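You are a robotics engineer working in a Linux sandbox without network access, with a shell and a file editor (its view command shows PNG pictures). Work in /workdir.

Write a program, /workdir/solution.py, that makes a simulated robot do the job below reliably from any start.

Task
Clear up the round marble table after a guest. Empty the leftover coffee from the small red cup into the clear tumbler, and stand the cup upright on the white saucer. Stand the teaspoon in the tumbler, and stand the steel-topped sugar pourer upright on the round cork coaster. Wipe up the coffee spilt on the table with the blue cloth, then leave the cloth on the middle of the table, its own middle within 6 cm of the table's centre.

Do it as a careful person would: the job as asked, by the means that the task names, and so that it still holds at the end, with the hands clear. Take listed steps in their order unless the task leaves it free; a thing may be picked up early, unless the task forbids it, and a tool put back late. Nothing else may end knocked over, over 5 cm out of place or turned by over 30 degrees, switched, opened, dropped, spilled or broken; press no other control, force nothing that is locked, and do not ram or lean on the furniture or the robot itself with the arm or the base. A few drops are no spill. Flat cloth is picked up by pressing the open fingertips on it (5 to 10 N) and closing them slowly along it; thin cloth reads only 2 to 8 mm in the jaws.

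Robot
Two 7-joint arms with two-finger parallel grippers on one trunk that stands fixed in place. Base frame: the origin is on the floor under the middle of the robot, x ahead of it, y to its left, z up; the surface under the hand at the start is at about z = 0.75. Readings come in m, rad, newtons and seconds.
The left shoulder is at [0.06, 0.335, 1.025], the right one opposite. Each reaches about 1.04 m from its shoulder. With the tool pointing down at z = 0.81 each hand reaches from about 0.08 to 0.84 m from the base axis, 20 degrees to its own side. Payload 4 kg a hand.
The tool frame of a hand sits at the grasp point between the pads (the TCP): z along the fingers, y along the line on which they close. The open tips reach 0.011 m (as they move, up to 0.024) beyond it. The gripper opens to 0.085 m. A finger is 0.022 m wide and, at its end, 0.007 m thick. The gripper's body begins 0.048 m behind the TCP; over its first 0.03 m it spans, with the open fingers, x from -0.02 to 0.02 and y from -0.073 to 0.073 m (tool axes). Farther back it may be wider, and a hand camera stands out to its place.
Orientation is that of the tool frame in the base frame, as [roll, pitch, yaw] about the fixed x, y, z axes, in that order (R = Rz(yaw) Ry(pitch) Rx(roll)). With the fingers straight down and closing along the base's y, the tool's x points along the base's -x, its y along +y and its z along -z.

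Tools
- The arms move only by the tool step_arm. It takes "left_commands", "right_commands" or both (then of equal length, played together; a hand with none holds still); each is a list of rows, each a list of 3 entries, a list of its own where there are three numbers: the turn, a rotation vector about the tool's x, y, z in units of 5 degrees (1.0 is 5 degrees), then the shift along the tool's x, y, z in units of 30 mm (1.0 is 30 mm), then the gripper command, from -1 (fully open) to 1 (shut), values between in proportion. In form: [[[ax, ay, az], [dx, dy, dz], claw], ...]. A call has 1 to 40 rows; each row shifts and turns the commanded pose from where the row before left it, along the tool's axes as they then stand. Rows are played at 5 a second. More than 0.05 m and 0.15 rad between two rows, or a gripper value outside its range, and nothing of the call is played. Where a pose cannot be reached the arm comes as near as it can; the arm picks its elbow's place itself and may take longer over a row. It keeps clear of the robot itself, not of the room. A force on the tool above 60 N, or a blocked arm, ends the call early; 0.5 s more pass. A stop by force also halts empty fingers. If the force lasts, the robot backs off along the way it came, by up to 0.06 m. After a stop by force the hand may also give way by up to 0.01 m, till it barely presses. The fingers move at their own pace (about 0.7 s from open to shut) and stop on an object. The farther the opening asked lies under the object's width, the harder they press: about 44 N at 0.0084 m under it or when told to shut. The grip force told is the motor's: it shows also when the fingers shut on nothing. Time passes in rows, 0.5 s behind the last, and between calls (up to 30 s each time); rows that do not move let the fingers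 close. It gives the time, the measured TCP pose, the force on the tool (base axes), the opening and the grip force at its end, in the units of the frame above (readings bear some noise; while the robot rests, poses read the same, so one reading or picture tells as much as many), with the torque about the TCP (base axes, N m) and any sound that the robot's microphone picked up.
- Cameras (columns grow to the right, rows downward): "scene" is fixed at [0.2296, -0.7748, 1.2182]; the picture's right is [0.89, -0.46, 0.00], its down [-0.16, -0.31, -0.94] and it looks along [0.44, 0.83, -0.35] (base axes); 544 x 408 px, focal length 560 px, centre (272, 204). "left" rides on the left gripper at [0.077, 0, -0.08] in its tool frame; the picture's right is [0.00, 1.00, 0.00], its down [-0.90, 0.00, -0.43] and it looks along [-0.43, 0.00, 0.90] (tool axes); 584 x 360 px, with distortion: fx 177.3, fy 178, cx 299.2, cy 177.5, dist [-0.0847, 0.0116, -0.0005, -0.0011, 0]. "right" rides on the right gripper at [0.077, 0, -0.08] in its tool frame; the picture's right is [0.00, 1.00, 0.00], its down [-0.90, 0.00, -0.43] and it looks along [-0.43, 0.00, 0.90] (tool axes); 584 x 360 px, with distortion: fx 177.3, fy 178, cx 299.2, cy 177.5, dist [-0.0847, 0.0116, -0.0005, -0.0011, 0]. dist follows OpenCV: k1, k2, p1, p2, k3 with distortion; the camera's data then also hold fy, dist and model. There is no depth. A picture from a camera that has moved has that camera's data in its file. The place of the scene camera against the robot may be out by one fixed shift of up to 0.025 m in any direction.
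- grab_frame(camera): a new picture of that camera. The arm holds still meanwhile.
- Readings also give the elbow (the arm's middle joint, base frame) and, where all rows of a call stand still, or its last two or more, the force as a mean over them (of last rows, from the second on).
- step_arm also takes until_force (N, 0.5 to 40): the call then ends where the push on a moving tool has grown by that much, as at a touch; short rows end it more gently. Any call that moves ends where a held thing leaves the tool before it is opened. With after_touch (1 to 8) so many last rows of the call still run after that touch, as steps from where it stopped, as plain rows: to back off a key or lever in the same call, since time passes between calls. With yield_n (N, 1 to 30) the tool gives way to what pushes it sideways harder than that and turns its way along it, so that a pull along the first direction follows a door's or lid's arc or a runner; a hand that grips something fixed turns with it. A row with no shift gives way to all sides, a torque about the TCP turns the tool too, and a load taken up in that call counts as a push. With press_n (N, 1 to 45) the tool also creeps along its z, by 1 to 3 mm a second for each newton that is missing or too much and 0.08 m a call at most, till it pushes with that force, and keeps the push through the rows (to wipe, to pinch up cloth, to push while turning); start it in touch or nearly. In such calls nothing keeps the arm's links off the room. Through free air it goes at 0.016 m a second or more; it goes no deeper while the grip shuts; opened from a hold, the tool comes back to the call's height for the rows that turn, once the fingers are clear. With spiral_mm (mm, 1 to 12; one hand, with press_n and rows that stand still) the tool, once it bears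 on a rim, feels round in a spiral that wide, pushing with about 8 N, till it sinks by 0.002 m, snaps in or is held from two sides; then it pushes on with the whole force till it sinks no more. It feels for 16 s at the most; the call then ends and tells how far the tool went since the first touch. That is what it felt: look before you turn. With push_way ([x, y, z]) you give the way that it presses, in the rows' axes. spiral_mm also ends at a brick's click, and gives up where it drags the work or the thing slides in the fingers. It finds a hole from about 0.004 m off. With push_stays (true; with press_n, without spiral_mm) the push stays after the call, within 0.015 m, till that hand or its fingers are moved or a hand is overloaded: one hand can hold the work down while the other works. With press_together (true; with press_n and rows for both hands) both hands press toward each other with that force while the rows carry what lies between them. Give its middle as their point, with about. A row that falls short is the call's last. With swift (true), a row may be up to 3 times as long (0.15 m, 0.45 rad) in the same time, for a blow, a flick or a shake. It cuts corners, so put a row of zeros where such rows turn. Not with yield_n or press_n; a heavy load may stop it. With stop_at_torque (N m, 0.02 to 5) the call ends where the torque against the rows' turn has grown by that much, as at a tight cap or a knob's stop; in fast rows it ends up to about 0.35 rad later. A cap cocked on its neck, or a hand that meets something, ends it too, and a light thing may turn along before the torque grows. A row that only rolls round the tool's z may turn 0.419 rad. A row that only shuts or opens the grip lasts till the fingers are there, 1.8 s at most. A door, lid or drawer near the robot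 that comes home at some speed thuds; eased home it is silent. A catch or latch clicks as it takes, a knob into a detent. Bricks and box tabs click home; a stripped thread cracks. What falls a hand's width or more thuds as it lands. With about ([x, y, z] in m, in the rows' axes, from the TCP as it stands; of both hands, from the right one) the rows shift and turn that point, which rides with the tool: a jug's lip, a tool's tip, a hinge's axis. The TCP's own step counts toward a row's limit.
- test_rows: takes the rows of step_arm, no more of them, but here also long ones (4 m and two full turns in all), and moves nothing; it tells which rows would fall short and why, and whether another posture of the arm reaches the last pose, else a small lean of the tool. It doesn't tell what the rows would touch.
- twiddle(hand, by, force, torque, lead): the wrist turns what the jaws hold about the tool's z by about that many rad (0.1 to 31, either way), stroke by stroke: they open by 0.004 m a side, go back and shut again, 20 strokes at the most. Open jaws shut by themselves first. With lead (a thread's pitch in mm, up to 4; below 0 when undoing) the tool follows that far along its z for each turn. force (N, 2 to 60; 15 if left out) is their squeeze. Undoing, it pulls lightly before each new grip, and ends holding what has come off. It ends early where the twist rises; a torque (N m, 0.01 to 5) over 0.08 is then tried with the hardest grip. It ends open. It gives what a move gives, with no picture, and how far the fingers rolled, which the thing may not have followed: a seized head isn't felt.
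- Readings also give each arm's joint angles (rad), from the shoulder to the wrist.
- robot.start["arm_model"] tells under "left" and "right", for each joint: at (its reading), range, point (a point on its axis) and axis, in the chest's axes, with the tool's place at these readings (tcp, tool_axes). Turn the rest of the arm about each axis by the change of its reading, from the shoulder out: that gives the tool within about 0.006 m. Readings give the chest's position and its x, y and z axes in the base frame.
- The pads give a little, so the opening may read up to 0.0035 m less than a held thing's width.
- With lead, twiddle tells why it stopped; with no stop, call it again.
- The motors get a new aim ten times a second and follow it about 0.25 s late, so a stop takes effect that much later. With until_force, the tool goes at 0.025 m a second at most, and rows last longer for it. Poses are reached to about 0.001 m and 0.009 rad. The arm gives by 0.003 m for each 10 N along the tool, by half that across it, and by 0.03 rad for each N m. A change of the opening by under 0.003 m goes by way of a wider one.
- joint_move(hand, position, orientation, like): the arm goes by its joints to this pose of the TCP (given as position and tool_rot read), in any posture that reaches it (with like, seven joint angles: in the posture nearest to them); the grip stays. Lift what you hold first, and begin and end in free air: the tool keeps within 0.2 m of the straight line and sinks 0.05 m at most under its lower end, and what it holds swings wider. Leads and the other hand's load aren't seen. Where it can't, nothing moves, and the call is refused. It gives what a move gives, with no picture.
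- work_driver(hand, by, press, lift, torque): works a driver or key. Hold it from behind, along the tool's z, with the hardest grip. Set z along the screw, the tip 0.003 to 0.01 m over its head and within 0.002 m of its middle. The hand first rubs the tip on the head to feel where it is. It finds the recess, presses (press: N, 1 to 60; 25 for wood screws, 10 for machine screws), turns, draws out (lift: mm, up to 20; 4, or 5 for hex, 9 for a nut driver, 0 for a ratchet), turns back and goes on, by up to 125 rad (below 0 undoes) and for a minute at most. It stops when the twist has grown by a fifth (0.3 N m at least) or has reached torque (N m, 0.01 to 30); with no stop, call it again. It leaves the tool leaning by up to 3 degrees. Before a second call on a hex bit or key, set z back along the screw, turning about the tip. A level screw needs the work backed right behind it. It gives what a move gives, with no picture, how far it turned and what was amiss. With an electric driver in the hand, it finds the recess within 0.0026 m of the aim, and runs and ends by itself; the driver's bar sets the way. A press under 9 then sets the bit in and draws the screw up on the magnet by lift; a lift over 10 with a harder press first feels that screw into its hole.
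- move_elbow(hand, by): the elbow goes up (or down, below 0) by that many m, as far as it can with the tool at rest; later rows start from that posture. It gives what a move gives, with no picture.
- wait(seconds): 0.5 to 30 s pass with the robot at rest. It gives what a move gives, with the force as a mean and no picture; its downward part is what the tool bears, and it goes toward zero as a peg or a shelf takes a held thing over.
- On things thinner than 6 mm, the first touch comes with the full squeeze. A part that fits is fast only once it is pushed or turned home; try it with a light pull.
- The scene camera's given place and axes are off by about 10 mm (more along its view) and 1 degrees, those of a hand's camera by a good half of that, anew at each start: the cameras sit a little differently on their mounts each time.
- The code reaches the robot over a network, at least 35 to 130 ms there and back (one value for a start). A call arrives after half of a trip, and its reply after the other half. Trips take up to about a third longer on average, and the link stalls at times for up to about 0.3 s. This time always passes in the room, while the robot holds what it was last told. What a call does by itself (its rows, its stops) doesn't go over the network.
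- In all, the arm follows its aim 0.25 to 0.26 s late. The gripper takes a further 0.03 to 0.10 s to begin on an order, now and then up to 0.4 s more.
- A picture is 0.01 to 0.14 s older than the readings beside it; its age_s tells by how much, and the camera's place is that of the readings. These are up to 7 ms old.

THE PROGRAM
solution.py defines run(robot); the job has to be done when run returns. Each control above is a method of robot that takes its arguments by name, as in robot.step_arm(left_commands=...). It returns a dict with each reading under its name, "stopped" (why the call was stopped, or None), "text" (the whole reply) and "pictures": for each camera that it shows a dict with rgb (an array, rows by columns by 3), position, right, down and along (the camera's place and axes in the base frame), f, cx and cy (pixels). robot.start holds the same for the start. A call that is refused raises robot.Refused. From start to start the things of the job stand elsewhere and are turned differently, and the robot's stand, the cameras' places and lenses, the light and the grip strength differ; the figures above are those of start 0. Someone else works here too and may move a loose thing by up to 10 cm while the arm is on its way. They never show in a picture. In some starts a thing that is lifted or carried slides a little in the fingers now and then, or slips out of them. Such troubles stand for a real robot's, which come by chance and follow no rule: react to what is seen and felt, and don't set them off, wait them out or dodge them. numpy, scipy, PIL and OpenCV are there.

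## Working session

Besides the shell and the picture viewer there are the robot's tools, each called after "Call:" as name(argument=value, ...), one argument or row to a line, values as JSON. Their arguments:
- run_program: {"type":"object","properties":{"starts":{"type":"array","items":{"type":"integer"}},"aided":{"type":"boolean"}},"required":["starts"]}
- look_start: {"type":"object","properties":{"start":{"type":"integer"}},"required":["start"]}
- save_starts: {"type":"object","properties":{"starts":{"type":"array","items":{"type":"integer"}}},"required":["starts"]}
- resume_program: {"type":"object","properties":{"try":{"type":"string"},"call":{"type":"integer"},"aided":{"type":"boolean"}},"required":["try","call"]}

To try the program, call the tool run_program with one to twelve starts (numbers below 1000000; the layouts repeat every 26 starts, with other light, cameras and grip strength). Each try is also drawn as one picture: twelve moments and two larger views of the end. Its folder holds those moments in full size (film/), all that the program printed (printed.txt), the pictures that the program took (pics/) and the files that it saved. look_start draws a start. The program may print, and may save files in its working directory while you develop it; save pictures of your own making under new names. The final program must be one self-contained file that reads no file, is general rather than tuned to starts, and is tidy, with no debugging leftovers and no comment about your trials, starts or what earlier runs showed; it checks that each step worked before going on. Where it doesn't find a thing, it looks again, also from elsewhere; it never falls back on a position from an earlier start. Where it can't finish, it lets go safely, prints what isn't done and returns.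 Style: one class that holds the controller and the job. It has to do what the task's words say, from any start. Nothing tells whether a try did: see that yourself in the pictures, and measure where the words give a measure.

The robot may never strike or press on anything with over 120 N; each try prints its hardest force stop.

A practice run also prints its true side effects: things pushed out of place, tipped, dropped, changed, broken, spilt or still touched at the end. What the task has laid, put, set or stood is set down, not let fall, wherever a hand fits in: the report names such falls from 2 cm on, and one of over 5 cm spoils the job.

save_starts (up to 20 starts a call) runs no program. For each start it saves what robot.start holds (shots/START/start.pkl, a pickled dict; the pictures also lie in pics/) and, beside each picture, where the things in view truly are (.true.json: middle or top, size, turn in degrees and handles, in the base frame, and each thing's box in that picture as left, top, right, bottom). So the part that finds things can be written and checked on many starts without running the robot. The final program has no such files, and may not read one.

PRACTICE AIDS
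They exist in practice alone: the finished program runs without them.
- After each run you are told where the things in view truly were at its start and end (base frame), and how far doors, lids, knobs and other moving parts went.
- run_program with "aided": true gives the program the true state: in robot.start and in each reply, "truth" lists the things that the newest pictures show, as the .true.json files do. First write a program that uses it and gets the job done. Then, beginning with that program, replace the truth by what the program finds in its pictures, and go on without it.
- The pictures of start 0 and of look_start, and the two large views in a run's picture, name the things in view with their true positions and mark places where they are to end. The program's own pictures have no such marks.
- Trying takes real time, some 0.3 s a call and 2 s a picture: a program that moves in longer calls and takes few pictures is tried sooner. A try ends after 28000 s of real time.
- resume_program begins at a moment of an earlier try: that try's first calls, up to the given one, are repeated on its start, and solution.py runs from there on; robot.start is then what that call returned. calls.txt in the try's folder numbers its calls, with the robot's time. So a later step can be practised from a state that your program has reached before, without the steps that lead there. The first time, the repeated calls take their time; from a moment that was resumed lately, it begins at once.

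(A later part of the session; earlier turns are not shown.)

```bash
cd /workdir && cat dev/part_head.py dev/part_vis.py
```

```text
"""Clear up a round cafe table with two arms and their hand cameras."""
from itertools import islice, product
from types import SimpleNamespace as Record

import cv2
import numpy as np
from scipy.optimize import least_squares
from scipy.spatial.transform import Rotation

SIDE = {'left': 1, 'right': -1}
OTHER = {'left': 'right', 'right': 'left'}
X, Y, Z = np.eye(3)
DEG = np.pi / 180
TABLE_Z = 0.75
TABLE_RADIUS = 0.4
FREE_Z = 1.0             # above this height a hand may swing by its joints
WIDE = 0.085             # the gripper's full opening
EMPTY = 0.0015           # fingers nearer than this hold nothing
CAMERA_AT = np.array([0.077, 0.0, -0.08])
REST_JOINTS = [0.77, -0.89, 0.79, 2.26, 0.42, 1.0, 0.3]
MOUNT_DOUBT = [0.004, 0.004, 0.008] + [0.007] * 3   # likely error of a hand camera's place and axes
EDGE_FLOOR = 0.008       # relative change per pixel below which an edge counts for little
ATTEMPTS = 7
SAME_PLACE = 0.013       # sightings nearer than this agree
SHOVE = 0.125            # how far from its last place a thing is looked for first
CELL = 0.003             # grid step for patches of cloth and coffee

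# Outlines as rounded boxes: half length, half width, corner radius, height.
OUTLINES = {
    'tissue box': (0.055, 0.108, 0.012, 0.092),
    'tumbler': (0, 0, 0.04, 0.092),
    'cup': (0, 0, 0.05, 0.056),
    'pourer': (0, 0, 0.034, 0.135),
    'cloth': (0.085, 0.07, 0.01, 0.02),
    'coaster': (0, 0, 0.05, 0.006),
    'saucer': (0, 0, 0.075, 0.02),
    'spoon': (0.056, 0, 0.014, 0.014),
    'standing spoon': (0.03, 0, 0.012, 0.128),
}
TALL = ['tissue box', 'tumbler', 'cup', 'pourer']
FLAT = ['cloth', 'coaster', 'saucer', 'spoon']
# Carried things as spheres in their own frames: x, y, z, radius.
LOADS = {
    'cup': [(0, 0, 0.03, 0.034), (0.04, 0, 0.034, 0.016)],
    'pourer': [(0, 0, 0.028, 0.036), (0, 0, 0.07, 0.033), (0, 0, 0.11, 0.028)],
    'spoon': [(0.054, 0, 0.006, 0.015), (0.015, 0, 0.01, 0.008), (-0.062, 0, 0.003, 0.008)],
    'cloth': [(x, y, 0.0, 0.02) for x in (-0.06, -0.02, 0.02, 0.06) for y in (-0.02, 0.02)],
}
SEAT_HEIGHT = 0.006
GRIP_HEIGHT = {'cup': 0.035, 'pourer': 0.102}
GRIP_WIDTHS = {'cup': (0.052, 0.066), 'pourer': (0.05, 0.067), 'spoon': (EMPTY, 0.014), 'cloth': (EMPTY, 0.05)}
CUP_RIM = (0.03, 0.056)          # radius, height
TUMBLER_RIM = (0.04, 0.092)
TUMBLER_FLOOR = 0.013
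SPOON_GRIP = -0.024              # along the spoon from its middle toward the bowl
SPOON_TIP = np.array([0.07, 0.0, 0.008])
SPOON_OPENING = 0.028
CLOTH_HANG = 0.06
CLOTH_RELEASE = 0.06
WIPE_HEIGHT = 0.04
CLOTH_LEANS = np.array([(0, 0, 0), (0, -18, 0), (0, 18, 0), (-14, 0, 0), (14, 0, 0)]) * DEG
# The cup's tilt in degrees, and its lip's height over the tumbler's rim.
POUR_ARC = [(0, 0.085), (18, 0.066), (36, 0.05), (54, 0.041), (72, 0.035), (90, 0.031), (108, 0.03)]


def turn(vector):
    """Rotation matrices for rotation vectors."""
    return Rotation.from_rotvec(vector).as_matrix()


def heading(azimuth):
    """Level unit vectors for azimuths."""
    return np.stack([np.cos(azimuth), np.sin(azimuth), np.zeros_like(azimuth)], -1)


def azimuth_of(vector):
    return np.arctan2(vector[1], vector[0])


def wrapped(angle):
    return (angle + np.pi) % (2 * np.pi) - np.pi


def leaning(azimuth, tilt):
    """Tool axes with the fingers tilted from straight down toward an azimuth, camera on top."""
    return turn(azimuth * Z) @ turn(-tilt * Y) @ np.diag([1.0, -1.0, -1.0])


def pose(position, axes, about=(0, 0, 0)):
    """The 4x4 pose with these axes whose own point `about` lies at `position`."""
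    result = np.eye(4)
    result[:3, :3] = axes
    result[:3, 3] = position - axes @ about
    return result


def placed(frame, points):
    """Points given in a frame, in the axes that the frame stands in."""
    return points @ frame[:3, :3].T + frame[:3, 3]


def shifted(frame, by):
    return pose(frame[:3, 3] + by, frame[:3, :3])


def backed(frame, distance):
    """A tool pose drawn back along its fingers."""
    return shifted(frame, -distance * frame[:3, 2])


def raised(frame, height):
    """A pose lifted straight up to at least this height."""
    return shifted(frame, max(height - frame[2, 3], 0) * Z)


def vantage(frame, point):
    """A tool pose moved level until its camera sees a point just ahead of the fingers."""
    camera = placed(frame, CAMERA_AT)
    sight = frame[:3, :3] @ turn(-8 * DEG * Y) @ Z
    return shifted(frame, point - camera - sight * (point[2] - camera[2]) / sight[2])


def gap(first, second):
    """Shift and rotation vector from one pose, or stack of poses, to another."""
    rotation = second[..., :3, :3] @ np.swapaxes(first[..., :3, :3], -1, -2)
    return second[..., :3, 3] - first[..., :3, 3], Rotation.from_matrix(rotation).as_rotvec()


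def apart(first, second):
    """The level distance between two poses."""
    return np.linalg.norm(first[:2, 3] - second[:2, 3])


def advanced(frame, shift, spin):
    """A pose, or stack of poses, shifted and turned in base axes."""
    result = frame.copy()
    result[..., :3, 3] += shift
    result[..., :3, :3] = turn(spin) @ frame[..., :3, :3]
    return result


def fingertip_reach(opening):
    return 0.024 - 0.013 * ((opening - 0.012) / 0.073) ** 2


def hand_spheres(opening):
    """The gripper and its camera as spheres in tool axes; the four finger ends come first."""
    half, tip = opening / 2, fingertip_reach(opening)
    joint, knuckle = np.array([half + 0.019, tip - 0.051]), np.array([0.049, -0.064]) + opening * np.array([0.08, -0.27])
    finger = [(half + 0.002, tip - 0.009, 0.012), (half + 0.005, tip - 0.03, 0.014), (*joint, 0.015),
              (*(joint + knuckle) / 2, 0.015), (*knuckle, 0.015)]
    spheres = [(0, side * y, z, radius) for y, z, radius in finger for side in (1, -1)]
    spheres += [(0, 0, -0.095, 0.04), (0, 0, -0.135, 0.045), (0, 0, -0.18, 0.047),
                (0.082, 0, -0.092, 0.03), (-0.033, 0, -0.092, 0.03),
                (0.05, 0.022, -0.15, 0.034), (0.05, -0.022, -0.15, 0.034)]
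    return np.array(spheres)


def camera_shade(opening):
    """Spheres in tool axes that cover what the hand camera sees of its own gripper."""
    half, tip = opening / 2, fingertip_reach(opening)
    finger = [(0.004, half + 0.003, tip - 0.006, 0.011), (0.004, half + 0.004, tip - 0.017, 0.011),
              (0.004, half + 0.006, tip - 0.03, 0.013), (0.005, half + 0.016, tip - 0.044, 0.018),
              (0.008, 0.6 * half + 0.004, tip - 0.06, 0.015), (0.005, 0.6 * half + 0.032, tip - 0.066, 0.021),
              (0.005, 0.052, -0.075, 0.025), (0.008, 0.012, -0.076, 0.028)]
    return np.array([(x, side * y, z, radius) for x, y, z, radius in finger for side in (1, -1)])


def box_distances(points, boxes):
    """Distances from points to upright rounded boxes (x, y, yaw, half length, half width, radius, top)."""
    x, y, yaw, length, width, radius, top = boxes.astype(np.float32).T
    points = points.astype(np.float32)[..., None]
    dx, dy = points[..., 0, :] - x, points[..., 1, :] - y
    along = np.maximum(np.abs(dx * np.cos(yaw) + dy * np.sin(yaw)) - length, 0)
    across = np.maximum(np.abs(dy * np.cos(yaw) - dx * np.sin(yaw)) - width, 0)
    beside = np.maximum(np.sqrt(along ** 2 + across ** 2) - radius, 0)
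    return np.sqrt(beside ** 2 + np.maximum(points[..., 2, :] - top, 0) ** 2)


def arm_chain(model, chest):
    """An arm's joint axes and limits in the base frame."""
    axes = np.array(model['axis'])
    axes /= np.linalg.norm(axes, axis=1, keepdims=True)
    skew = np.array([np.cross(np.eye(3), axis) for axis in axes])
    tool_axes = Rotation.from_matrix(np.array(model['tool_axes']).T).as_matrix()
    low, high = np.array(model['range']).T
    return Record(at=np.array(model['at']), low=low, high=high, points=np.array(model['point']) + chest,
                  axes=axes, skew=skew, skew2=skew @ skew, tool=pose(np.array(model['tcp']) + chest, tool_axes))


def joint_margins(arm, joints):
    """How far each joint is from its limits; the elbow is to stay a little bent."""
    return np.minimum(joints - arm.low - 0.2 * np.eye(7)[3], arm.high - joints)


def forward(arm, joints):
    """Tool poses, joint places and joint axes for a stack of postures."""
    count = len(joints)
    rotation, offset = np.tile(np.eye(3), (count, 1, 1)), np.zeros((count, 3))
    points, axes = np.empty((2, count, 7, 3))
    for j, angle in enumerate((joints - arm.at).T[..., None, None]):
        points[:, j], axes[:, j] = rotation @ arm.points[j] + offset, rotation @ arm.axes[j]
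        rotation = rotation @ (np.eye(3) + np.sin(angle) * arm.skew[j] + (1 - np.cos(angle)) * arm.skew2[j])
        offset = points[:, j] - rotation @ arm.points[j]
    tools = np.tile(np.eye(4), (count, 1, 1))
    tools[:, :3] = rotation @ arm.tool[:3]
    tools[:, :3, 3] += offset
    return tools, points, axes


def inverse(arm, joints, goals, rounds):
    """Postures drawn toward goal poses by least joint motion, and how far they still were from them."""
    for _ in range(rounds):
        tools, points, axes = forward(arm, joints)
        shift, spin = gap(tools, goals)
        error = np.concatenate([shift, 0.3 * spin], 1)
        columns = np.concatenate([np.cross(axes, tools[:, None, :3, 3] - points), 0.3 * axes], 2)
        normal = columns.transpose(0, 2, 1) @ columns + 1e-4 * np.eye(6)
        step = (columns @ np.linalg.solve(normal, error[..., None]))[..., 0]
        joints = joints + step / np.maximum(np.abs(step).max(1, keepdims=True) / 0.5, 1)
    return joints, np.linalg.norm(error, axis=1)


def stage(options, opening, load=None, takes=None, ignore=()):
    """One part of an errand: `options` yields the legs that a route may go on by, each with its cost."""
    return Record(options=options, opening=opening, load=load, takes=takes, ignore=ignore)


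def mounted(picture, mount):
    """A camera's place and axes (as rows) after a correction of its mount: shift and turn in its own axes."""
    axes = np.array([picture['right'], picture['down'], picture['along']])
    return picture['position'] + mount[:3] @ axes, turn(mount[3:]) @ axes


def project(view, points):
    """Pixel places of points in the base frame."""
    local = (points - view.position).astype(np.float32) @ view.axes.T.astype(np.float32)
    depth = np.maximum(local[..., 2], 0.01)
    x, y = local[..., 0] / depth, local[..., 1] / depth
    lens = view.picture
    k1, k2, p1, p2, k3 = map(float, lens['dist'])
    r2 = x * x + y * y
    stretch = 1 + r2 * (k1 + r2 * (k2 + r2 * k3))
    return np.stack([(x * stretch + 2 * p1 * x * y + p2 * (r2 + 2 * x * x)) * lens['f'] + lens['cx'],
                     (y * stretch + p1 * (r2 + 2 * y * y) + 2 * p2 * x * y) * lens['fy'] + lens['cy']], -1).clip(-9e3, 9e3)


def pixel_rays(picture, pixels):
    """Unit rays in the camera's axes through pixel places."""
    matrix = np.array([[picture['f'], 0, picture['cx']], [0, picture['fy'], picture['cy']], [0, 0, 1]])
    flat = cv2.undistortPointsIter(pixels.reshape(-1, 1, 2).astype(float), matrix, np.asarray(picture['dist'], float),
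                                   None, None, (cv2.TERM_CRITERIA_COUNT, 20, 0)).reshape(pixels.shape)
    rays = np.concatenate([flat, np.ones_like(flat[..., :1])], -1)
    return rays / np.linalg.norm(rays, axis=-1, keepdims=True)


def nearness(view, points):
    """The weight that a view deserves at these points: one close by, less far off."""
    return np.minimum(0.36 / np.linalg.norm(points - view.position, axis=-1), 1) ** 2


def sample(image, pixels):
    """An image's values at a two-dimensional array of pixel places, and zero outside it."""
    return cv2.remap(image, pixels.astype(np.float32), None, cv2.INTER_LINEAR)


def blurred(image, sigma):
    return cv2.GaussianBlur(image, (0, 0), sigma)


def level_grid(middle, reach, step):
    """A square array of points on a level plane."""
    offsets = np.arange(-round(reach / step), round(reach / step) + 1) * step
    return middle + offsets[:, None, None] * X + offsets[None, :, None] * Y


def outline(name, frame):
    """Points round the foot and the top of the box that bounds a thing."""
    length, width, radius, height = OUTLINES[name]
    ring = arc(radius + 0.005, 0, 22)
    ring += np.sign(ring) * [length, width, 0]
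    return placed(frame, np.vstack([ring, ring + height * Z]))


def silhouette(view, points):
    """A map of the pixels that a convex body with these corners covers."""
    corners = cv2.convexHull(project(view, points).round().astype(np.int32))
    return cv2.fillConvexPoly(np.zeros_like(view.clear), corners, 1)


def coverage(views, points):
    """How well the views together show a row of points, from zero to one."""
    weights = sum(sample(view.clear, project(view, points[None])) * nearness(view, points) for view in views)
    return np.minimum(weights / 0.7, 1).mean()


def largest_patch(views, material, grid):
    """The points of a level grid that make up the largest patch of a material."""
    total, count = 0, 0
    for view in views:
        pixels = project(view, grid)
        weights = sample(view.clear, pixels) * nearness(view, grid)
        total, count = total + weights * sample(view.maps[material], pixels), count + weights
    found = blurred(total / np.maximum(count, 0.3), 0.8) > 0.45
    _, labels = cv2.connectedComponents(cv2.dilate(np.uint8(found), np.ones((7, 7))))
    return grid[found & (labels == np.bincount(labels[found], minlength=1).argmax())]


def rim_pixels(view, centre, reach):
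    """Where the bright table top ends along spokes from its centre: rays, and metres per pixel there."""
    radii = TABLE_RADIUS + np.arange(-reach - 0.012, reach + 0.012, 0.001)
    pixels = project(view, centre + arc(1, 0, 240)[1:, None] * radii[:, None])
    pale = sample(view.rgb.min(2), pixels)
    fall = -np.gradient(cv2.GaussianBlur(pale, (0, 0), 2.0, sigmaY=0.01), axis=1)
    peaks = fall[:, 12:-12].argmax(1) + 12
    spokes, window = np.arange(len(peaks))[:, None], peaks[:, None] + np.arange(-12, 13)
    weights = np.maximum(fall[spokes, window] - 0.4 * fall[spokes, peaks[:, None]], 0) + 1e-9
    found = (pixels[spokes, window] * weights[..., None]).sum(1) / weights.sum(1, keepdims=True)
    inner, outer = pale[spokes, window][:, :5].mean(1), pale[spokes, window][:, -5:].mean(1)
    good = (inner > 1.6 * outer) & (inner > 0.5 * np.median(pale[:, 0][pale[:, 0] > 0])) & (sample(view.clear, pixels)[spokes, window].min(1) > 0.9)
    scale = 0.024 / np.linalg.norm(pixels[spokes, window][:, 0] - pixels[spokes, window][:, -1], axis=1).clip(1)
    return pixel_rays(view.picture, found)[good], scale[good]


def edge_map(rgb):
    """For each pixel the doubled direction across the edge through it, as a vector no longer than one."""
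    tone = blurred(np.log(rgb + 20), 0.7)
    gx, gy = (cv2.Sobel(tone, cv2.CV_32F, dx, 1 - dx, scale=1 / 8) for dx in (1, 0))
    xx, yy, xy = (blurred(term.mean(2), 0.8) for term in (gx * gx, gy * gy, gx * gy))
    return np.dstack([xx - yy, 2 * xy]) / (xx + yy + EDGE_FLOOR ** 2)[..., None]


def ramp(values, low, high):
    return np.clip((values - low) / (high - low), 0, 1)


def colour_maps(rgb, white):
    """How far each pixel looks like each material, with the marble taken as white."""
    red, green, blue = np.log((blurred(rgb, 0.7) + 4) / (white + 4)).transpose(2, 0, 1)
    warm, yellow = red - green, green - blue
    grey = rgb[..., 1].astype(np.uint8)
    lit = ramp(green, -2.2, -1.7)
    return {
        'red': ramp(warm - 0.6 * yellow, 0.1, 0.3) * lit,
        'cork': ramp(warm, 0.1, 0.18) * ramp(warm, 0.5, 0.4) * ramp(yellow, 0.18, 0.3) * ramp(yellow, 0.9, 0.7),
        'amber': ramp(yellow, 0.6, 0.9) * ramp(warm, 0.15, 0.25),
        'blue': ramp(yellow, -0.1, -0.2) * ramp(warm, 0, -0.05) * lit,
        'stain': ramp(yellow, 0.05, 0.25) * ramp(warm, 0, 0.03),
        'plain': ramp(np.hypot(warm, 0.6 * yellow), 0.16, 0.08) * ramp(green, -0.9, -0.5),
        'dark': ramp(np.log((cv2.medianBlur(grey, 61) + 4.0) / (blurred(rgb[..., 1], 0.7) + 4)), 0.12, 0.4).astype(np.float32),
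        'black': ramp(rgb[..., 1] / white[1], 0.045, 0.025),
    }


def arc(radius, height, count, span=360):
    """Points on a level circle, or on the part of it about the x axis."""
    return radius * heading(np.linspace(-span / 2, span / 2, count + 1) * DEG) + height * Z


def line(first, last, count):
    return np.linspace(first, last, count + 1)


def both_sides(points):
    return [points, points * [1, -1, 1]]


def pattern(lines, patches, least, facing=False, turning=False, origin=(0, 0, 0)):
    """What a thing looks like: lines that show as edges, and patches of (material, weight, points).

    The x axis of a `facing` pattern points at the camera; a `turning` one is tried at all azimuths.
    A score under `least` is too little for a find in a new place.
    """
    pieces = np.concatenate([np.stack([points[:-1], points[1:]], 1) for points in lines])
    return Record(pieces=pieces - origin, patches=[(name, weight, points - origin) for name, weight, points in patches],
                  least=least, facing=facing, turning=turning, origin=np.array(origin))


PATTERNS = {
    'cup': pattern(
        [arc(0.0285, 0.056, 24)],
        [('red', 0.4, arc(0.0295, 0.054, 16)), ('red', 0.2, arc(0.029, 0.042, 6, 120)), ('red', -0.4, arc(0.021, 0.056, 12))],
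        0.8, facing=True),
    'cup handle': pattern(
        both_sides(line((0.034, 0.005, 0.044), (0.05, 0.005, 0.042), 3)),
        [('red', 2, line((0.036, 0, 0.044), (0.051, 0, 0.041), 5)),
         ('red', -1, np.concatenate(both_sides(line((0.04, 0.012, 0.044), (0.052, 0.012, 0.042), 2))))],
        1.25, turning=True),
    'tumbler': pattern(
        [arc(0.0395, 0.092, 32), arc(0.034, 0.004, 6, 150), *both_sides(line((0.003, 0.035, 0.015), (0.003, 0.039, 0.075), 3))],
        [('dark', 0.4, arc(0.0395, 0.092, 24)), ('dark', -0.3, arc(0.047, 0.092, 16))],
        0.72, facing=True),
    'saucer': pattern(
        [arc(0.0735, 0.021, 40), arc(0.032, 0.008, 14)],
        [('plain', 0.2, arc(0.055, 0.014, 16)), ('dark', -0.5, arc(0.045, 0.011, 16))],
        0.7),
    'coaster': pattern(
        [arc(0.051, 0.005, 32)],
        [('cork', 0.8, arc(0.044, 0.006, 20)), ('cork', -0.5, arc(0.058, 0.004, 20)), ('amber', -0.6, arc(0.03, 0.006, 8))],
        0.95),
    'pourer': pattern(
        [arc(0.028, 0.125, 14, 220) * [-1, 1, 1], arc(0.028, 0.116, 10, 160), arc(0.028, 0.086, 6, 130), arc(0.035, 0.002, 8, 150),
         *both_sides(line((0.005, 0.034, 0.015), (0.005, 0.032, 0.075), 3))],
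        [('plain', -0.4, arc(0.017, 0.131, 10)), ('plain', 0.4, np.vstack([arc(0.033, z, 3, 90) for z in (0.02, 0.05)])),
         ('cork', -0.3, arc(0.017, 0.131, 10)), ('blue', -0.2, arc(0.017, 0.131, 10))],
        0.78, facing=True),
    'pourer cap': pattern(
        [arc(0.029, 0.119, 32)],
        [('plain', -0.4, arc(0.017, 0.131, 10))],
        0.6),
    'spoon': pattern(
        [*both_sides(line((-0.068, 0.004, 0.003), (0.014, 0.002, 0.011), 8)),
         arc(1, 0, 9, 300) * [0.023, 0.014, 1] + [0.047, 0, 0.009]],
        [('dark', 0.5, arc(0.007, 0.006, 5, 300) + 0.047 * X), ('dark', 0.5, line((-0.066, 0, 0.003), (0.014, 0, 0.011), 9)),
         ('plain', 0.3, np.concatenate(both_sides(line((-0.065, 0.014, 0), (0.01, 0.014, 0), 4)))),
         ('dark', -0.5, np.concatenate(both_sides(line((-0.065, 0.012, 0), (0.01, 0.012, 0), 4))))],
        1.47, turning=True, origin=(0.047, 0, 0)),
    'standing spoon': pattern(
        both_sides(line((-0.018, 0.002, 0.056), (0.028, 0.0035, 0.122), 8)),
        [('dark', 0.1, line((-0.004, 0, 0.076), (0.028, 0, 0.122), 8))],
        0.65, turning=True, origin=(-0.03, 0, 0)),
    'tissue box': pattern(
        [*both_sides(line((-0.05, 0.115, 0.09), (0.05, 0.115, 0.09), 4)),
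         *(line((x, -0.1, 0.09), (x, 0.1, 0.09), 8) for x in (-0.061, 0.061))],
        [('amber', 0.3, arc(0.04, 0.09, 7, 315)),
         ('amber', 1, np.array([(x, y, 0.09) for x in (-0.05, 0.05) for y in (-0.1, -0.05, 0, 0.05, 0.1)])),
         ('amber', -0.5, np.array([(x, y, 0.09) for x in (-0.075, 0, 0.075) for y in (-0.13, 0.13)]))],
        1.0, turning=True),
}


def likeness(views, look, spots, yaws):
    """How well a pattern fits the pictures at each of the spots, turned by each of the yaws."""
    totals, counts = np.zeros((2, 1 + len(look.patches), len(spots)))
    points = np.concatenate([look.pieces.reshape(-1, 3), *(points for _, _, points in look.patches)]).astype(np.float32)
    splits = np.cumsum([2 * len(look.pieces), *(len(points) for _, _, points in look.patches)])[:-1]
    for view in views:
        offsets = view.position - spots
        axes = turn((np.arctan2(offsets[:, 1], offsets[:, 0]) if look.facing else yaws)[:, None] * Z).astype(np.float32)
        ends, *patches = np.split(project(view, points @ axes.transpose(0, 2, 1) + spots[:, None]), splits, 1)
        middles, (dx, dy) = (ends[:, ::2] + ends[:, 1::2]) / 2, (ends[:, 1::2] - ends[:, ::2]).transpose(2, 0, 1)
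        edges = sample(view.edges, middles)
        along = (edges[..., 0] * (dy * dy - dx * dx) - edges[..., 1] * 2 * dx * dy) / (dx * dx + dy * dy + 0.5)
        values = [along] + [factor * sample(view.maps[name], pixels) for (name, factor, _), pixels in zip(look.patches, patches)]
        weight = nearness(view, spots)
        for k, (value, pixels) in enumerate(zip(values, [middles, *patches])):
            clear = sample(view.clear, pixels)
            totals[k] += weight * (value * clear).mean(1)
            counts[k] += weight * clear.mean(1)
    return totals / np.maximum(counts, 0.7)


def best_fit(views, look, spots):
    """The pose, starting from one of the spots, at which a pattern fits best, and its score against the least."""
    def best(spots, yaws, count):
        scores = np.concatenate([likeness(views, look, spots[k:k + 1000], yaws[k:k + 1000]).sum(0)
                                 for k in range(0, len(spots), 1000)])
        order = np.argsort(-scores)[:count]
        return spots[order], yaws[order], scores[order]

    def spread(spots, yaws, shifts, turns):
        shape = (len(spots), len(shifts), len(turns))
        return (np.broadcast_to(spots[:, None, None] + shifts[:, None], (*shape, 3)).reshape(-1, 3),
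                np.broadcast_to(yaws[:, None, None] + turns, shape).reshape(-1))

    fixed, yaws = len(spots) == 1, np.zeros(len(spots))
    if look.turning:
        spots = spots[np.argsort(-likeness(views, look, spots, yaws)[1])[:400]]
        spots, yaws = spread(spots, yaws[:400], np.zeros((1, 3)), np.arange(0, 360, 6) * DEG)
    for count, step in ((40, 0.002), (4, 0.0007)):
        spots, yaws, _ = best(spots, yaws, count)
        shifts = level_grid(np.zeros(3), 0 if fixed else 2 * step, step).reshape(-1, 3)
        spots, yaws = spread(spots, yaws, shifts, np.arange(-2, 3) * 12 * step if look.turning else np.zeros(1))
    (spot,), (yaw,), (score,) = best(spots, yaws, 1)
    return pose(spot, turn(yaw * Z), look.origin), score / look.least
```

```bash
cd /workdir && cat dev/part_plan.py dev/part_see.py
```

```text
class TableClearer:
    """Looks at the table, plans each errand for a whole arm, and does the job step by step."""

    def __init__(self, robot):
        self.robot = robot
        self.state = robot.start
        chest = np.array(robot.start['chest position'])
        self.arms = {hand: arm_chain(robot.start['arm_model'][hand], chest) for hand in SIDE}
        self.openings = dict.fromkeys(SIDE, WIDE)
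        self.mounts = {hand: np.zeros(6) for hand in SIDE}
        self.resting = set()
        self.hand = 'right'
        self.load = None        # name of the thing in the working hand
        self.hold = None        # its pose in the tool frame
        self.centre = None
        self.things = {}        # name: pose of the middle of its foot
        self.spill = []         # points of the table that bear coffee
        self.poured = False
        self.doubt = None       # name of a thing to be looked for before going on
        self.alarms = {}        # where things were thought to be when a check of them failed

    # ---------------------------------------------------------------- moving

    def tool(self, hand=None):
        hand = hand or self.hand
        axes = Rotation.from_euler('xyz', self.state[f'{hand}_tool_rot']).as_matrix()
        return pose(np.array(self.state[f'{hand}_position']), axes)

    def joints(self, hand):
        return np.array(self.state[f'{hand}_joint angles'])

    def width(self):
        return self.state[f'{self.hand}_gripper_width']

    def play(self, steps, **options):
        """Play rows of (turn, shift, opening) and tell why they stopped, if they did."""
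        rows = [[(spin / (5 * DEG)).tolist(), (shift / 0.03).tolist(), 1 - 2 * opening / WIDE]
                for spin, shift, opening in steps]
        for first in range(0, len(rows), 40):
            self.state = self.robot.step_arm(**{f'{self.hand}_commands': rows[first:first + 40]}, **options)
            if self.state['stopped']:
                break
        return self.state['stopped']

    def travel(self, goals, pace=0.04, eased=False, **options):
        """Go straight from pose to pose, by `pace` metres a row at most."""
        steps, last = [], self.tool()
        for goal in goals:
            origin = last
            shift, spin = gap(origin, goal)
            rows = max(np.linalg.norm(shift) / pace, np.linalg.norm(spin) / min(5 * pace, 0.14))
            shares = np.linspace(0, 1, int(1.5 * rows + 2 if eased else rows + 1) + 1)[1:]
            for share in shares ** 2 * (3 - 2 * shares) if eased else shares:
                frame = advanced(origin, share * shift, share * spin)
                step, twist = gap(last, frame)
                steps.append((twist @ last[:3, :3], step @ last[:3, :3], self.openings[self.hand]))
                last = frame
        return self.play(steps, **options)

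    def move(self, goals, **options):
        """Travel through free air and make sure of having arrived, with the load if there is one."""
        stopped = self.travel(goals, **options)
        self.check_load()
        shift, spin = gap(self.tool(), goals[-1])
        if stopped or np.linalg.norm(shift) > 0.012 or np.linalg.norm(spin) > 0.1:
            raise RuntimeError(f'the {self.hand} hand fell short ({stopped or "out of reach"})')

    def touch(self, goal, force):
        """Creep toward a pose and tell whether the tool met something on the way."""
        stopped = self.travel([goal], pace=0.004, until_force=force)
        self.check_load()
        return bool(stopped)

    def set_fingers(self, opening, rows=1, **options):
        ramp = np.linspace(self.openings[self.hand], opening, rows + 1)[1:]
        self.openings[self.hand] = opening
        self.play([(np.zeros(3), np.zeros(3), float(value)) for value in ramp], **options)

    def swing(self, goal, like):
        """Go by the joints to a pose high above the table; where that is refused, first go part of the way straight."""
        if self.tool()[2, 3] < FREE_Z - 0.01:
            self.travel([raised(self.tool(), FREE_Z)])
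        for _ in range(4):
            try:
                self.state = self.robot.joint_move(
                    hand=self.hand, position=goal[:3, 3].tolist(), like=[float(angle) for angle in like],
                    orientation=Rotation.from_matrix(goal[:3, :3]).as_euler('xyz').tolist())
                return
            except self.robot.Refused:
                shift, spin = gap(self.tool(), goal)
                self.travel([raised(advanced(self.tool(), 0.35 * shift, 0.35 * spin), FREE_Z + 0.05)])
        raise RuntimeError(f'the {self.hand} arm finds no way to swing')

    def rest(self, hand):
        """Draw a hand back beside its shoulder."""
        if hand not in self.resting:
            working, self.hand = self.hand, hand
            self.swing(pose([0.3, 0.42 * SIDE[hand], 1.05], leaning(-25 * DEG * SIDE[hand], 35 * DEG)), REST_JOINTS)
            self.resting.add(hand)
            self.hand = working

    def use(self, hand):
        self.rest(OTHER[hand])
        self.resting.discard(hand)
        self.hand = hand

    def hold_of(self, name, tool):
        """The pose in the tool frame that a thing has once it is gripped from a tool pose."""
        if name == 'cloth':
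            return pose(CLOTH_HANG * Z, leaning(0, 0))
        return np.linalg.inv(tool) @ self.things[name]

    def check_load(self):
        """Notice when the fingers have shut on nothing, and note where the load was last."""
        if self.load and self.width() < EMPTY:
            name, self.load = self.load, None
            self.things[name] = pose([*(self.tool() @ self.hold)[:2, 3], TABLE_Z], self.things[name][:3, :3])
            raise self.trouble(name, 'is not in the fingers')

    def trouble(self, name, words):
        """An error after which a thing has to be looked for."""
        self.doubt = name
        return RuntimeError(f'the {name} {words}')

    # -------------------------------------------------------------- planning

    def boxes(self, names):
        """Things as rounded boxes."""
        return np.array([(*self.things[name][:2, 3], azimuth_of(self.things[name][:, 0]), *OUTLINES[name][:3],
                          self.things[name][2, 3] + OUTLINES[name][3]) for name in names]).reshape(-1, 7)

    def obstacles(self, hand, ignore):
        """The wall behind the table, the robot's own parts and the things, as rounded boxes."""
        side = SIDE[hand]
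        boxes = [(self.centre[0] + TABLE_RADIUS + 0.5, 0, 0, 0.5, 2, 0, 3),
                 (0.1, -0.42 * side, 0, 0.18, 0.06, 0.07, 1.5),
                 (0.06, 0.335 * side, 0, 0, 0, 0.07, 1.09), (-0.05, 0, 0, 0.05, 0.1, 0.05, 2)]
        return np.vstack([boxes, self.boxes(name for name in self.things if name not in ignore)])

    def clearances(self, hand, joints, stage, holds):
        """For each posture, the room left to each obstacle and, last, to the table top."""
        tools, points, _ = forward(self.arms[hand], joints)
        own = hand_spheres(stage.opening)
        elbow, wrist = points[:, 3:4], points[:, 5:6]
        links = np.concatenate([elbow + (wrist - elbow) * np.linspace(0, 1, 5)[:, None],
                                (wrist + points[:, 6:7]) / 2], 1)
        centres = np.concatenate([own[:, :3] @ tools[:, :3, :3].transpose(0, 2, 1) + tools[:, None, :3, 3], links], 1)
        radii = np.concatenate([own[:, 3], np.full(6, 0.055)])
        above_table = (centres[:, 6:, 2] - radii[6:]).min(1) - TABLE_Z
        if stage.load:
            load, frames = np.array(LOADS[stage.load]), tools @ holds
            carried = load[:, :3] @ frames[:, :3, :3].transpose(0, 2, 1) + frames[:, None, :3, 3]
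            centres, radii = np.concatenate([centres, carried], 1), np.concatenate([radii, load[:, 3]])
        boxes = self.obstacles(hand, (stage.load, *stage.ignore))
        return np.column_stack([(box_distances(centres, boxes) - radii[:, None]).min(1), above_table])

    def rate(self, hand, routes, stage):
        """Follow the routes' newest legs with the arm's model; add what they cost and where they end."""
        arm = self.arms[hand]
        joints = np.array([route.joints for route in routes])
        holds = np.array([route.hold for route in routes])
        frames = np.array([[route.pose, *route.legs[-1]] for route in routes])
        effort, miss, jerk = np.zeros((3, len(routes)))
        margin, room = np.inf, np.inf
        # A route that begins in a tight spot may leave it, so long as it gets no tighter.
        least_margin = np.minimum(joint_margins(arm, joints) - 0.01, 0.04)
        least_room = np.minimum(self.clearances(hand, joints, stage, holds) - 0.002, 0.002)
        for origin, goal in zip(frames.swapaxes(0, 1), frames.swapaxes(0, 1)[1:]):
            shift, spin = gap(origin, goal)
            count = int(max(np.linalg.norm(shift, axis=1).max() / 0.03, np.linalg.norm(spin, axis=1).max() / 0.2)) + 1
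            for share in np.arange(1, count + 1) / count:
                before = joints
                joints, error = inverse(arm, joints, advanced(origin, share * shift, share * spin), 2)
                change = np.abs(joints - before).max(1)
                asked = (np.linalg.norm(spin, axis=1) + np.linalg.norm(shift, axis=1) / 0.2) / count
                effort, miss, jerk = effort + change, np.maximum(miss, error), np.maximum(jerk, change / (asked + 0.02))
                margin = np.minimum(margin, joint_margins(arm, joints))
                room = np.minimum(room, self.clearances(hand, joints, stage, holds))
        costs = (0.25 * effort + np.maximum(jerk - 1.5, 0) + 0.04 * (joints[:, ::2] ** 2).sum(1)
                 + 4 * (np.maximum(1 - margin / 0.35, 0) ** 2).sum(1) + 6 * (np.maximum(1 - room / 0.035, 0) ** 2).sum(1))
        costs[(miss > 0.012) | (margin < least_margin).any(1) | (room < least_room).any(1)] = np.inf
        for route, cost, end in zip(routes, costs, joints):
            route.cost, route.joints, route.pose = route.cost + cost, end, route.legs[-1][-1]

    def entries(self, hand, routes, stage):
        """Versions of the routes that begin with a swing to above their first pose, in various postures."""
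        arm = self.arms[hand]
        seeds = [[reach + 0.5 * swivel, 0.5, swivel, 1.5, *wrist] for reach, swivel in ((0, 0), (0.3, 0.6), (-0.9, 1.2), (0.6, -0.7))
                 for wrist in ((0, 1, 0), (1.5, -1, -1.5), (-1.5, -1, 1.5))]
        goals = np.array([raised(route.legs[-1][0], FREE_Z) for route in routes]).repeat(len(seeds), 0)
        joints, error = inverse(arm, np.tile(seeds, (len(routes), 1)), goals, 25)
        joints = wrapped(joints)
        usable = (error < 0.001) & (joint_margins(arm, joints).min(1) > 0.1) & (forward(arm, joints)[1][:, 3, 2] > FREE_Z)
        usable &= self.clearances(hand, joints, stage, None).min(1) > 0.01
        result = []
        for k in np.flatnonzero(usable):
            route = routes[k // len(seeds)]
            cost = route.cost + 1.0 + 0.1 * np.abs(joints[k] - self.joints(hand)).max()
            result.append(Record(**{**vars(route), 'entry': (goals[k], joints[k]), 'pose': goals[k],
                                    'joints': joints[k], 'cost': cost}))
        return result

    def search(self, hand, stages):
        """Beam search for the cheapest way through the stages, one leg for each."""
        hold = self.hold if self.load else np.eye(4)
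        routes = [Record(hand=hand, entry=None, pose=self.tool(hand), joints=self.joints(hand), hold=hold, legs=[], cost=0)]
        for stage in stages:
            routes = list(islice((Record(**{**vars(route), 'legs': route.legs + [leg], 'cost': route.cost + cost})
                                  for route in routes for leg, cost in stage.options(route)), 2600))
            if stage is stages[0] and routes and not self.load:
                routes += self.entries(hand, routes, stage)
            if routes:
                self.rate(hand, routes, stage)
            routes = sorted((route for route in routes if route.cost < np.inf), key=lambda route: route.cost)[:40]
            for route in routes if stage.takes else ():
                route.hold = self.hold_of(stage.takes, route.pose)
        return routes[0] if routes else None

    def plan(self, stages, preferred=None):
        """The best route for the loaded hand, or else for the preferred one if it has any."""
        for hand in [self.hand] if self.load else [preferred, OTHER[preferred]]:
            route = self.search(hand, stages)
            if route:
                return route
        raise RuntimeError('there is no clear way for the arm')

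    def begin(self, route):
        self.use(route.hand)
        if route.entry:
            self.swing(*route.entry)

    # ---------------------------------------------------------------- seeing

    def view_of(self, hand, picture):
        """A picture with its camera, and a map of the pixels that the hand and its load leave clear."""
        view = Record(hand=hand, picture=picture, rgb=picture['rgb'].astype(np.float32))
        view.position, view.axes = mounted(picture, self.mounts[hand])
        rows, columns = view.rgb.shape[:2]
        grid = np.stack(np.meshgrid(np.arange(0.5, columns, 2), np.arange(0.5, rows, 2)), -1)
        rays = pixel_rays(picture, grid) @ view.axes
        spheres = camera_shade(self.state[f'{hand}_gripper_width'])
        if self.load:
            load = np.array(LOADS[self.load]) * [1, 1, 1, 1.2]
            load[:, :3] = placed(self.hold, load[:, :3])
            spheres = np.vstack([spheres, load])
        centres = placed(self.tool(hand), spheres[:, :3]) - view.position
        along = rays @ centres.T
        shaded = ((along > 0) & ((centres ** 2).sum(1) - along ** 2 < spheres[:, 3] ** 2)).any(-1)
        view.clear = cv2.resize(np.float32(~shaded), (columns, rows))
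        return view

    def read(self, view):
        """Add the edge and colour maps to a view."""
        pixels = project(view, level_grid(self.centre, 0.7 * TABLE_RADIUS, 0.01))
        colours = sample(view.rgb, pixels)[sample(view.clear, pixels) > 0.9]
        view.edges, view.maps = edge_map(view.rgb), colour_maps(view.rgb, np.median(colours, 0))
        return view

    def find_table(self, views):
        """Roughly place the table: a disc that is brighter just inside its rim than just outside."""
        centres = level_grid(np.array([0.65, 0, TABLE_Z]), 0.3, 0.01).reshape(-1, 1, 3)
        score = 0
        for view in views:
            pale = np.log(blurred(view.rgb.min(2), 1.5) + 5)
            inner, outer = (project(view, centres + arc(TABLE_RADIUS + step, 0, 48)) for step in (-0.015, 0.015))
            step = (sample(pale, inner) - sample(pale, outer)).clip(-0.5, 0.8)
            score += (step * sample(view.clear, inner) * sample(view.clear, outer)).sum(1)
        self.centre = centres[score.argmax(), 0]

    def calibrate(self, views):
        """Fit the table's centre and the cameras' mounts to the table's rim in all the pictures."""
        def misfit(values):
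            mounts = dict(zip(SIDE, values[2:].reshape(2, 6)))
            errors = [values[2:] / (2 * MOUNT_DOUBT)]
            for view, (rays, scale) in zip(views, rims):
                position, axes = mounted(view.picture, mounts[view.hand])
                rays = rays @ axes
                spots = position[:2] + rays[:, :2] * (TABLE_Z - position[2]) / rays[:, 2:]
                pixels = (np.linalg.norm(spots - values[:2], axis=1) - TABLE_RADIUS) / scale - 0.2
                errors.append(np.sign(pixels) * np.sqrt(np.log1p((pixels / slack) ** 2)))
            return np.concatenate(errors)

        values = np.concatenate([self.centre[:2], *self.mounts.values()])
        for reach, slack in ((0.03, 4), (0.012, 1), (0.006, 0.5)):
            rims = [rim_pixels(view, self.centre, reach) for view in views]
            values = least_squares(misfit, values, x_scale=0.01, max_nfev=30).x
            self.centre = np.array([*values[:2], TABLE_Z])
            self.mounts = dict(zip(SIDE, values[2:].reshape(2, 6)))
            for view in views:
                view.position, view.axes = mounted(view.picture, self.mounts[view.hand])

    def look(self):
        reply = self.robot.grab_frame(camera=self.hand)
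        return self.read(self.view_of(self.hand, reply['pictures'][self.hand]))

    def hand_for(self, point):
        return 'left' if point[1] > self.centre[1] else 'right'

    def look_at(self, point, azimuth, hand):
        """Go high over the table and look at a point, facing about this way."""
        route = self.plan([self.viewing(point, azimuth)], hand)
        self.begin(route)
        self.move(route.legs[0], **self.gait())
        return self.look()

    def look_round(self, point):
        """Three views of a point; a loaded hand turns less for them, and comes back."""
        if not self.load:
            return [self.look_at(point, azimuth * DEG, self.hand_for(point)) for azimuth in (-55, 0, 55)]
        home = raised(self.tool(), FREE_Z)
        views = [self.look_at(point, azimuth_of(home[:, 0]) + swivel * DEG, self.hand) for swivel in (0, -20, 20)]
        self.move([home], **self.gait())
        return views

    def scan(self, swivel=0):
        """Views of the whole table, three from each hand."""
        return [self.look_at(self.centre + [ahead, side * aside, 0], side * (azimuth + swivel) * DEG, hand)
                for hand, side in SIDE.items()
                for ahead, aside, azimuth in ((-0.1, 0.19, -90), (0.06, 0.2, 0), (-0.2, 0.15, 0))]

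    def unblocked(self, views, name=None):
        """The views cut down to the table top, less the pixels in which other things may cover this one."""
        result = []
        for view in views:
            clear = view.clear * silhouette(view, self.centre + arc(TABLE_RADIUS - 0.008, 0, 90))
            for other, frame in self.things.items():
                if other not in (name, self.load):
                    clear *= 1 - silhouette(view, outline(other, frame))
            result.append(Record(**{**vars(view), 'clear': clear}))
        return result

    def spots(self, name, reach):
        """Free places on the table to try a thing at: close-set about its last one, and out to some reach."""
        spots = level_grid(self.centre, TABLE_RADIUS, 0.005).reshape(-1, 3)
        spots = spots[np.linalg.norm(spots - self.centre, axis=1) < TABLE_RADIUS - 0.015]
        others = [other for other in self.things if other in TALL and other not in (name, self.load)]
        if name in TALL and others:
            spots = spots[box_distances(spots, self.boxes(others)).min(1) > 0]
        if name not in self.things:
            return spots
        last = placed(self.things[name], PATTERNS[name].origin)
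        return np.vstack([spots[np.linalg.norm(spots - last, axis=1) < reach], level_grid(last, 0.012, 0.002).reshape(-1, 3)])

    def fit_cloth(self, views):
        patch = largest_patch(views, 'blue', level_grid(self.centre + 0.008 * Z, TABLE_RADIUS, CELL))
        if len(patch) * CELL ** 2 < 0.004:
            return None
        middle, (length, width), degrees = cv2.minAreaRect(patch[:, :2].astype(np.float32))
        yaw = (degrees + 90 * (width > length)) * DEG
        last = azimuth_of(self.things.get('cloth', np.eye(4))[:, 0])
        return pose(np.array([*middle, TABLE_Z]), turn((last + wrapped(2 * (yaw - last)) / 2) * Z))

    def fit(self, name, views, reach):
        """The pose at which the views show a thing within some reach of its last place, or None."""
        if name in FLAT:
            views = self.unblocked(views, name)
        if name == 'cloth':
            return self.fit_cloth(views)
        looks = [name, 'pourer cap'] if name == 'pourer' and not reach else [name]
        frame, merit = max((best_fit(views, PATTERNS[look], self.spots(name, reach)) for look in looks), key=lambda fit: fit[1])
        expected = name in self.things and apart(frame, self.things[name]) < SAME_PLACE
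        if merit < (0.75 if expected else 1):
            return None
        if name == 'cup':
            turned, merit = best_fit(views, PATTERNS['cup handle'], frame[None, :3, 3])
            if merit > 1 or not expected:
                return turned
        return pose(frame[:3, 3], self.things[name][:3, :3]) if expected and not PATTERNS[name].turning else frame

    def loose(self):
        """The things that should be found standing or lying on their own, the tall ones first."""
        return [name for name in TALL + FLAT
                if name != self.load and not (name == 'spoon' and 'standing spoon' in self.things)]

    def shown(self, name, views):
        """Whether the views have all of a thing's last place in them."""
        return name in self.things and coverage(views, outline(name, self.things[name])) > 0.9

    def spoon_stands(self, views):
        """Look for the spoon's handle rising out of the tumbler, and note it if it is there."""
        frame, merit = best_fit(views, PATTERNS['standing spoon'], self.things['tumbler'][None, :3, 3])
        last = self.things.get('spoon')
        expected = last is not None and apart(frame, last) < 0.05 and frame[:, 0] @ last[:, 0] < -0.9
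        if merit < (0.6 if expected else 1):
            return False
        self.things['standing spoon'] = frame
        self.things.pop('spoon', None)
        return True

    def locate(self, views, wanted):
        """Find the wanted things anywhere and the others near their places; return the wanted ones not found."""
        missing = []
        for name in self.loose():
            if name in wanted or self.shown(name, views):
                frame = self.fit(name, views, SHOVE)
                if frame is None and name in wanted and name in self.things:
                    frame = self.fit(name, views, np.inf)
                if frame is not None:
                    self.things[name] = frame
                elif name in wanted:
                    missing.append(name)
        return missing

    def seek(self, name):
        """Look for a thing from several sides, first about its last place and then all over the table."""
        def shows(views):
            return not self.locate(views, [name]) or (name == 'spoon' and 'tumbler' in self.things and self.spoon_stands(views))

        if name in self.things and shows(self.look_round(self.things[name][:3, 3])):
            return
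        if self.load or not shows(self.scan(30)):
            self.things.pop(name, None)
            raise RuntimeError(f'the {name} is not to be seen')

    def sighting(self, name, view):
        """A thing's pose if a close view shows it about where it should be, or else None."""
        frame = self.fit(name, [view], 0)
        limit = 2 * SAME_PLACE if name == 'cloth' else SAME_PLACE
        return frame if frame is not None and apart(frame, self.things[name]) < limit else None

    def insist(self, name, holds, words):
        """Stop when a check of a thing fails, unless a search since the same alarm found it unmoved."""
        earlier = self.alarms.get((name, words))
        if not holds and (earlier is None or apart(earlier, self.things[name]) > SAME_PLACE):
            self.alarms[name, words] = self.things[name]
            raise self.trouble(name, words)

    def follow(self, name, frames, words, view=None):
        """Look at a thing from here, and set poses that were made for its last place to where it is now."""
        expected, seen = self.things[name], self.sighting(name, view or self.look())
        self.insist(name, seen is not None, words)
        if seen is None:
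            return frames
        self.things[name] = seen
        if np.linalg.norm(gap(expected, seen)[1]) > 14 * DEG:
            raise RuntimeError(f'the {name} is turned otherwise than it seemed')
        return [seen @ np.linalg.inv(expected) @ frame for frame in frames]

    def cloth_is_below(self):
        """Whether the middle of the cloth's last place is still blue."""
        view = self.look()
        pixels = project(view, placed(self.things['cloth'], level_grid(0.01 * Z, 1, 0.2) * [0.05, 0.025, 1]))
        clear = sample(view.clear, pixels)
        return (clear * sample(view.maps['blue'], pixels)).sum() >= 0.75 * clear.sum()

    def find_spill(self, views, material, middle, reach):
        patch = largest_patch(self.unblocked(views), material, level_grid(middle, reach, CELL))
        self.spill = patch if len(patch) * CELL ** 2 > 0.0002 else patch[:0]

    def survey(self):
        """Place the table, correct the cameras by its rim, and find the things and the spill."""
        views = [self.view_of(hand, self.robot.start['pictures'][hand]) for hand in SIDE]
        self.find_table(views)
        views = [self.read(view) for view in views] + self.scan()
        self.calibrate(views)
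        for again in (True, False):
            missing = self.locate(views, self.loose())
            self.find_spill(views, 'amber', self.centre, TABLE_RADIUS)
            if not again or (len(self.spill) and not missing):
                break
            views += self.scan(30)

    def cup_is_empty(self):
        """Whether the floor of the held cup shows instead of black coffee."""
        view = self.look()
        floor = placed(self.tool() @ self.hold, np.array([arc(radius, 0.008, 12) for radius in (0.004, 0.008, 0.012)]))
        return sample(view.maps['black'], project(view, floor)).mean() < 0.25
```

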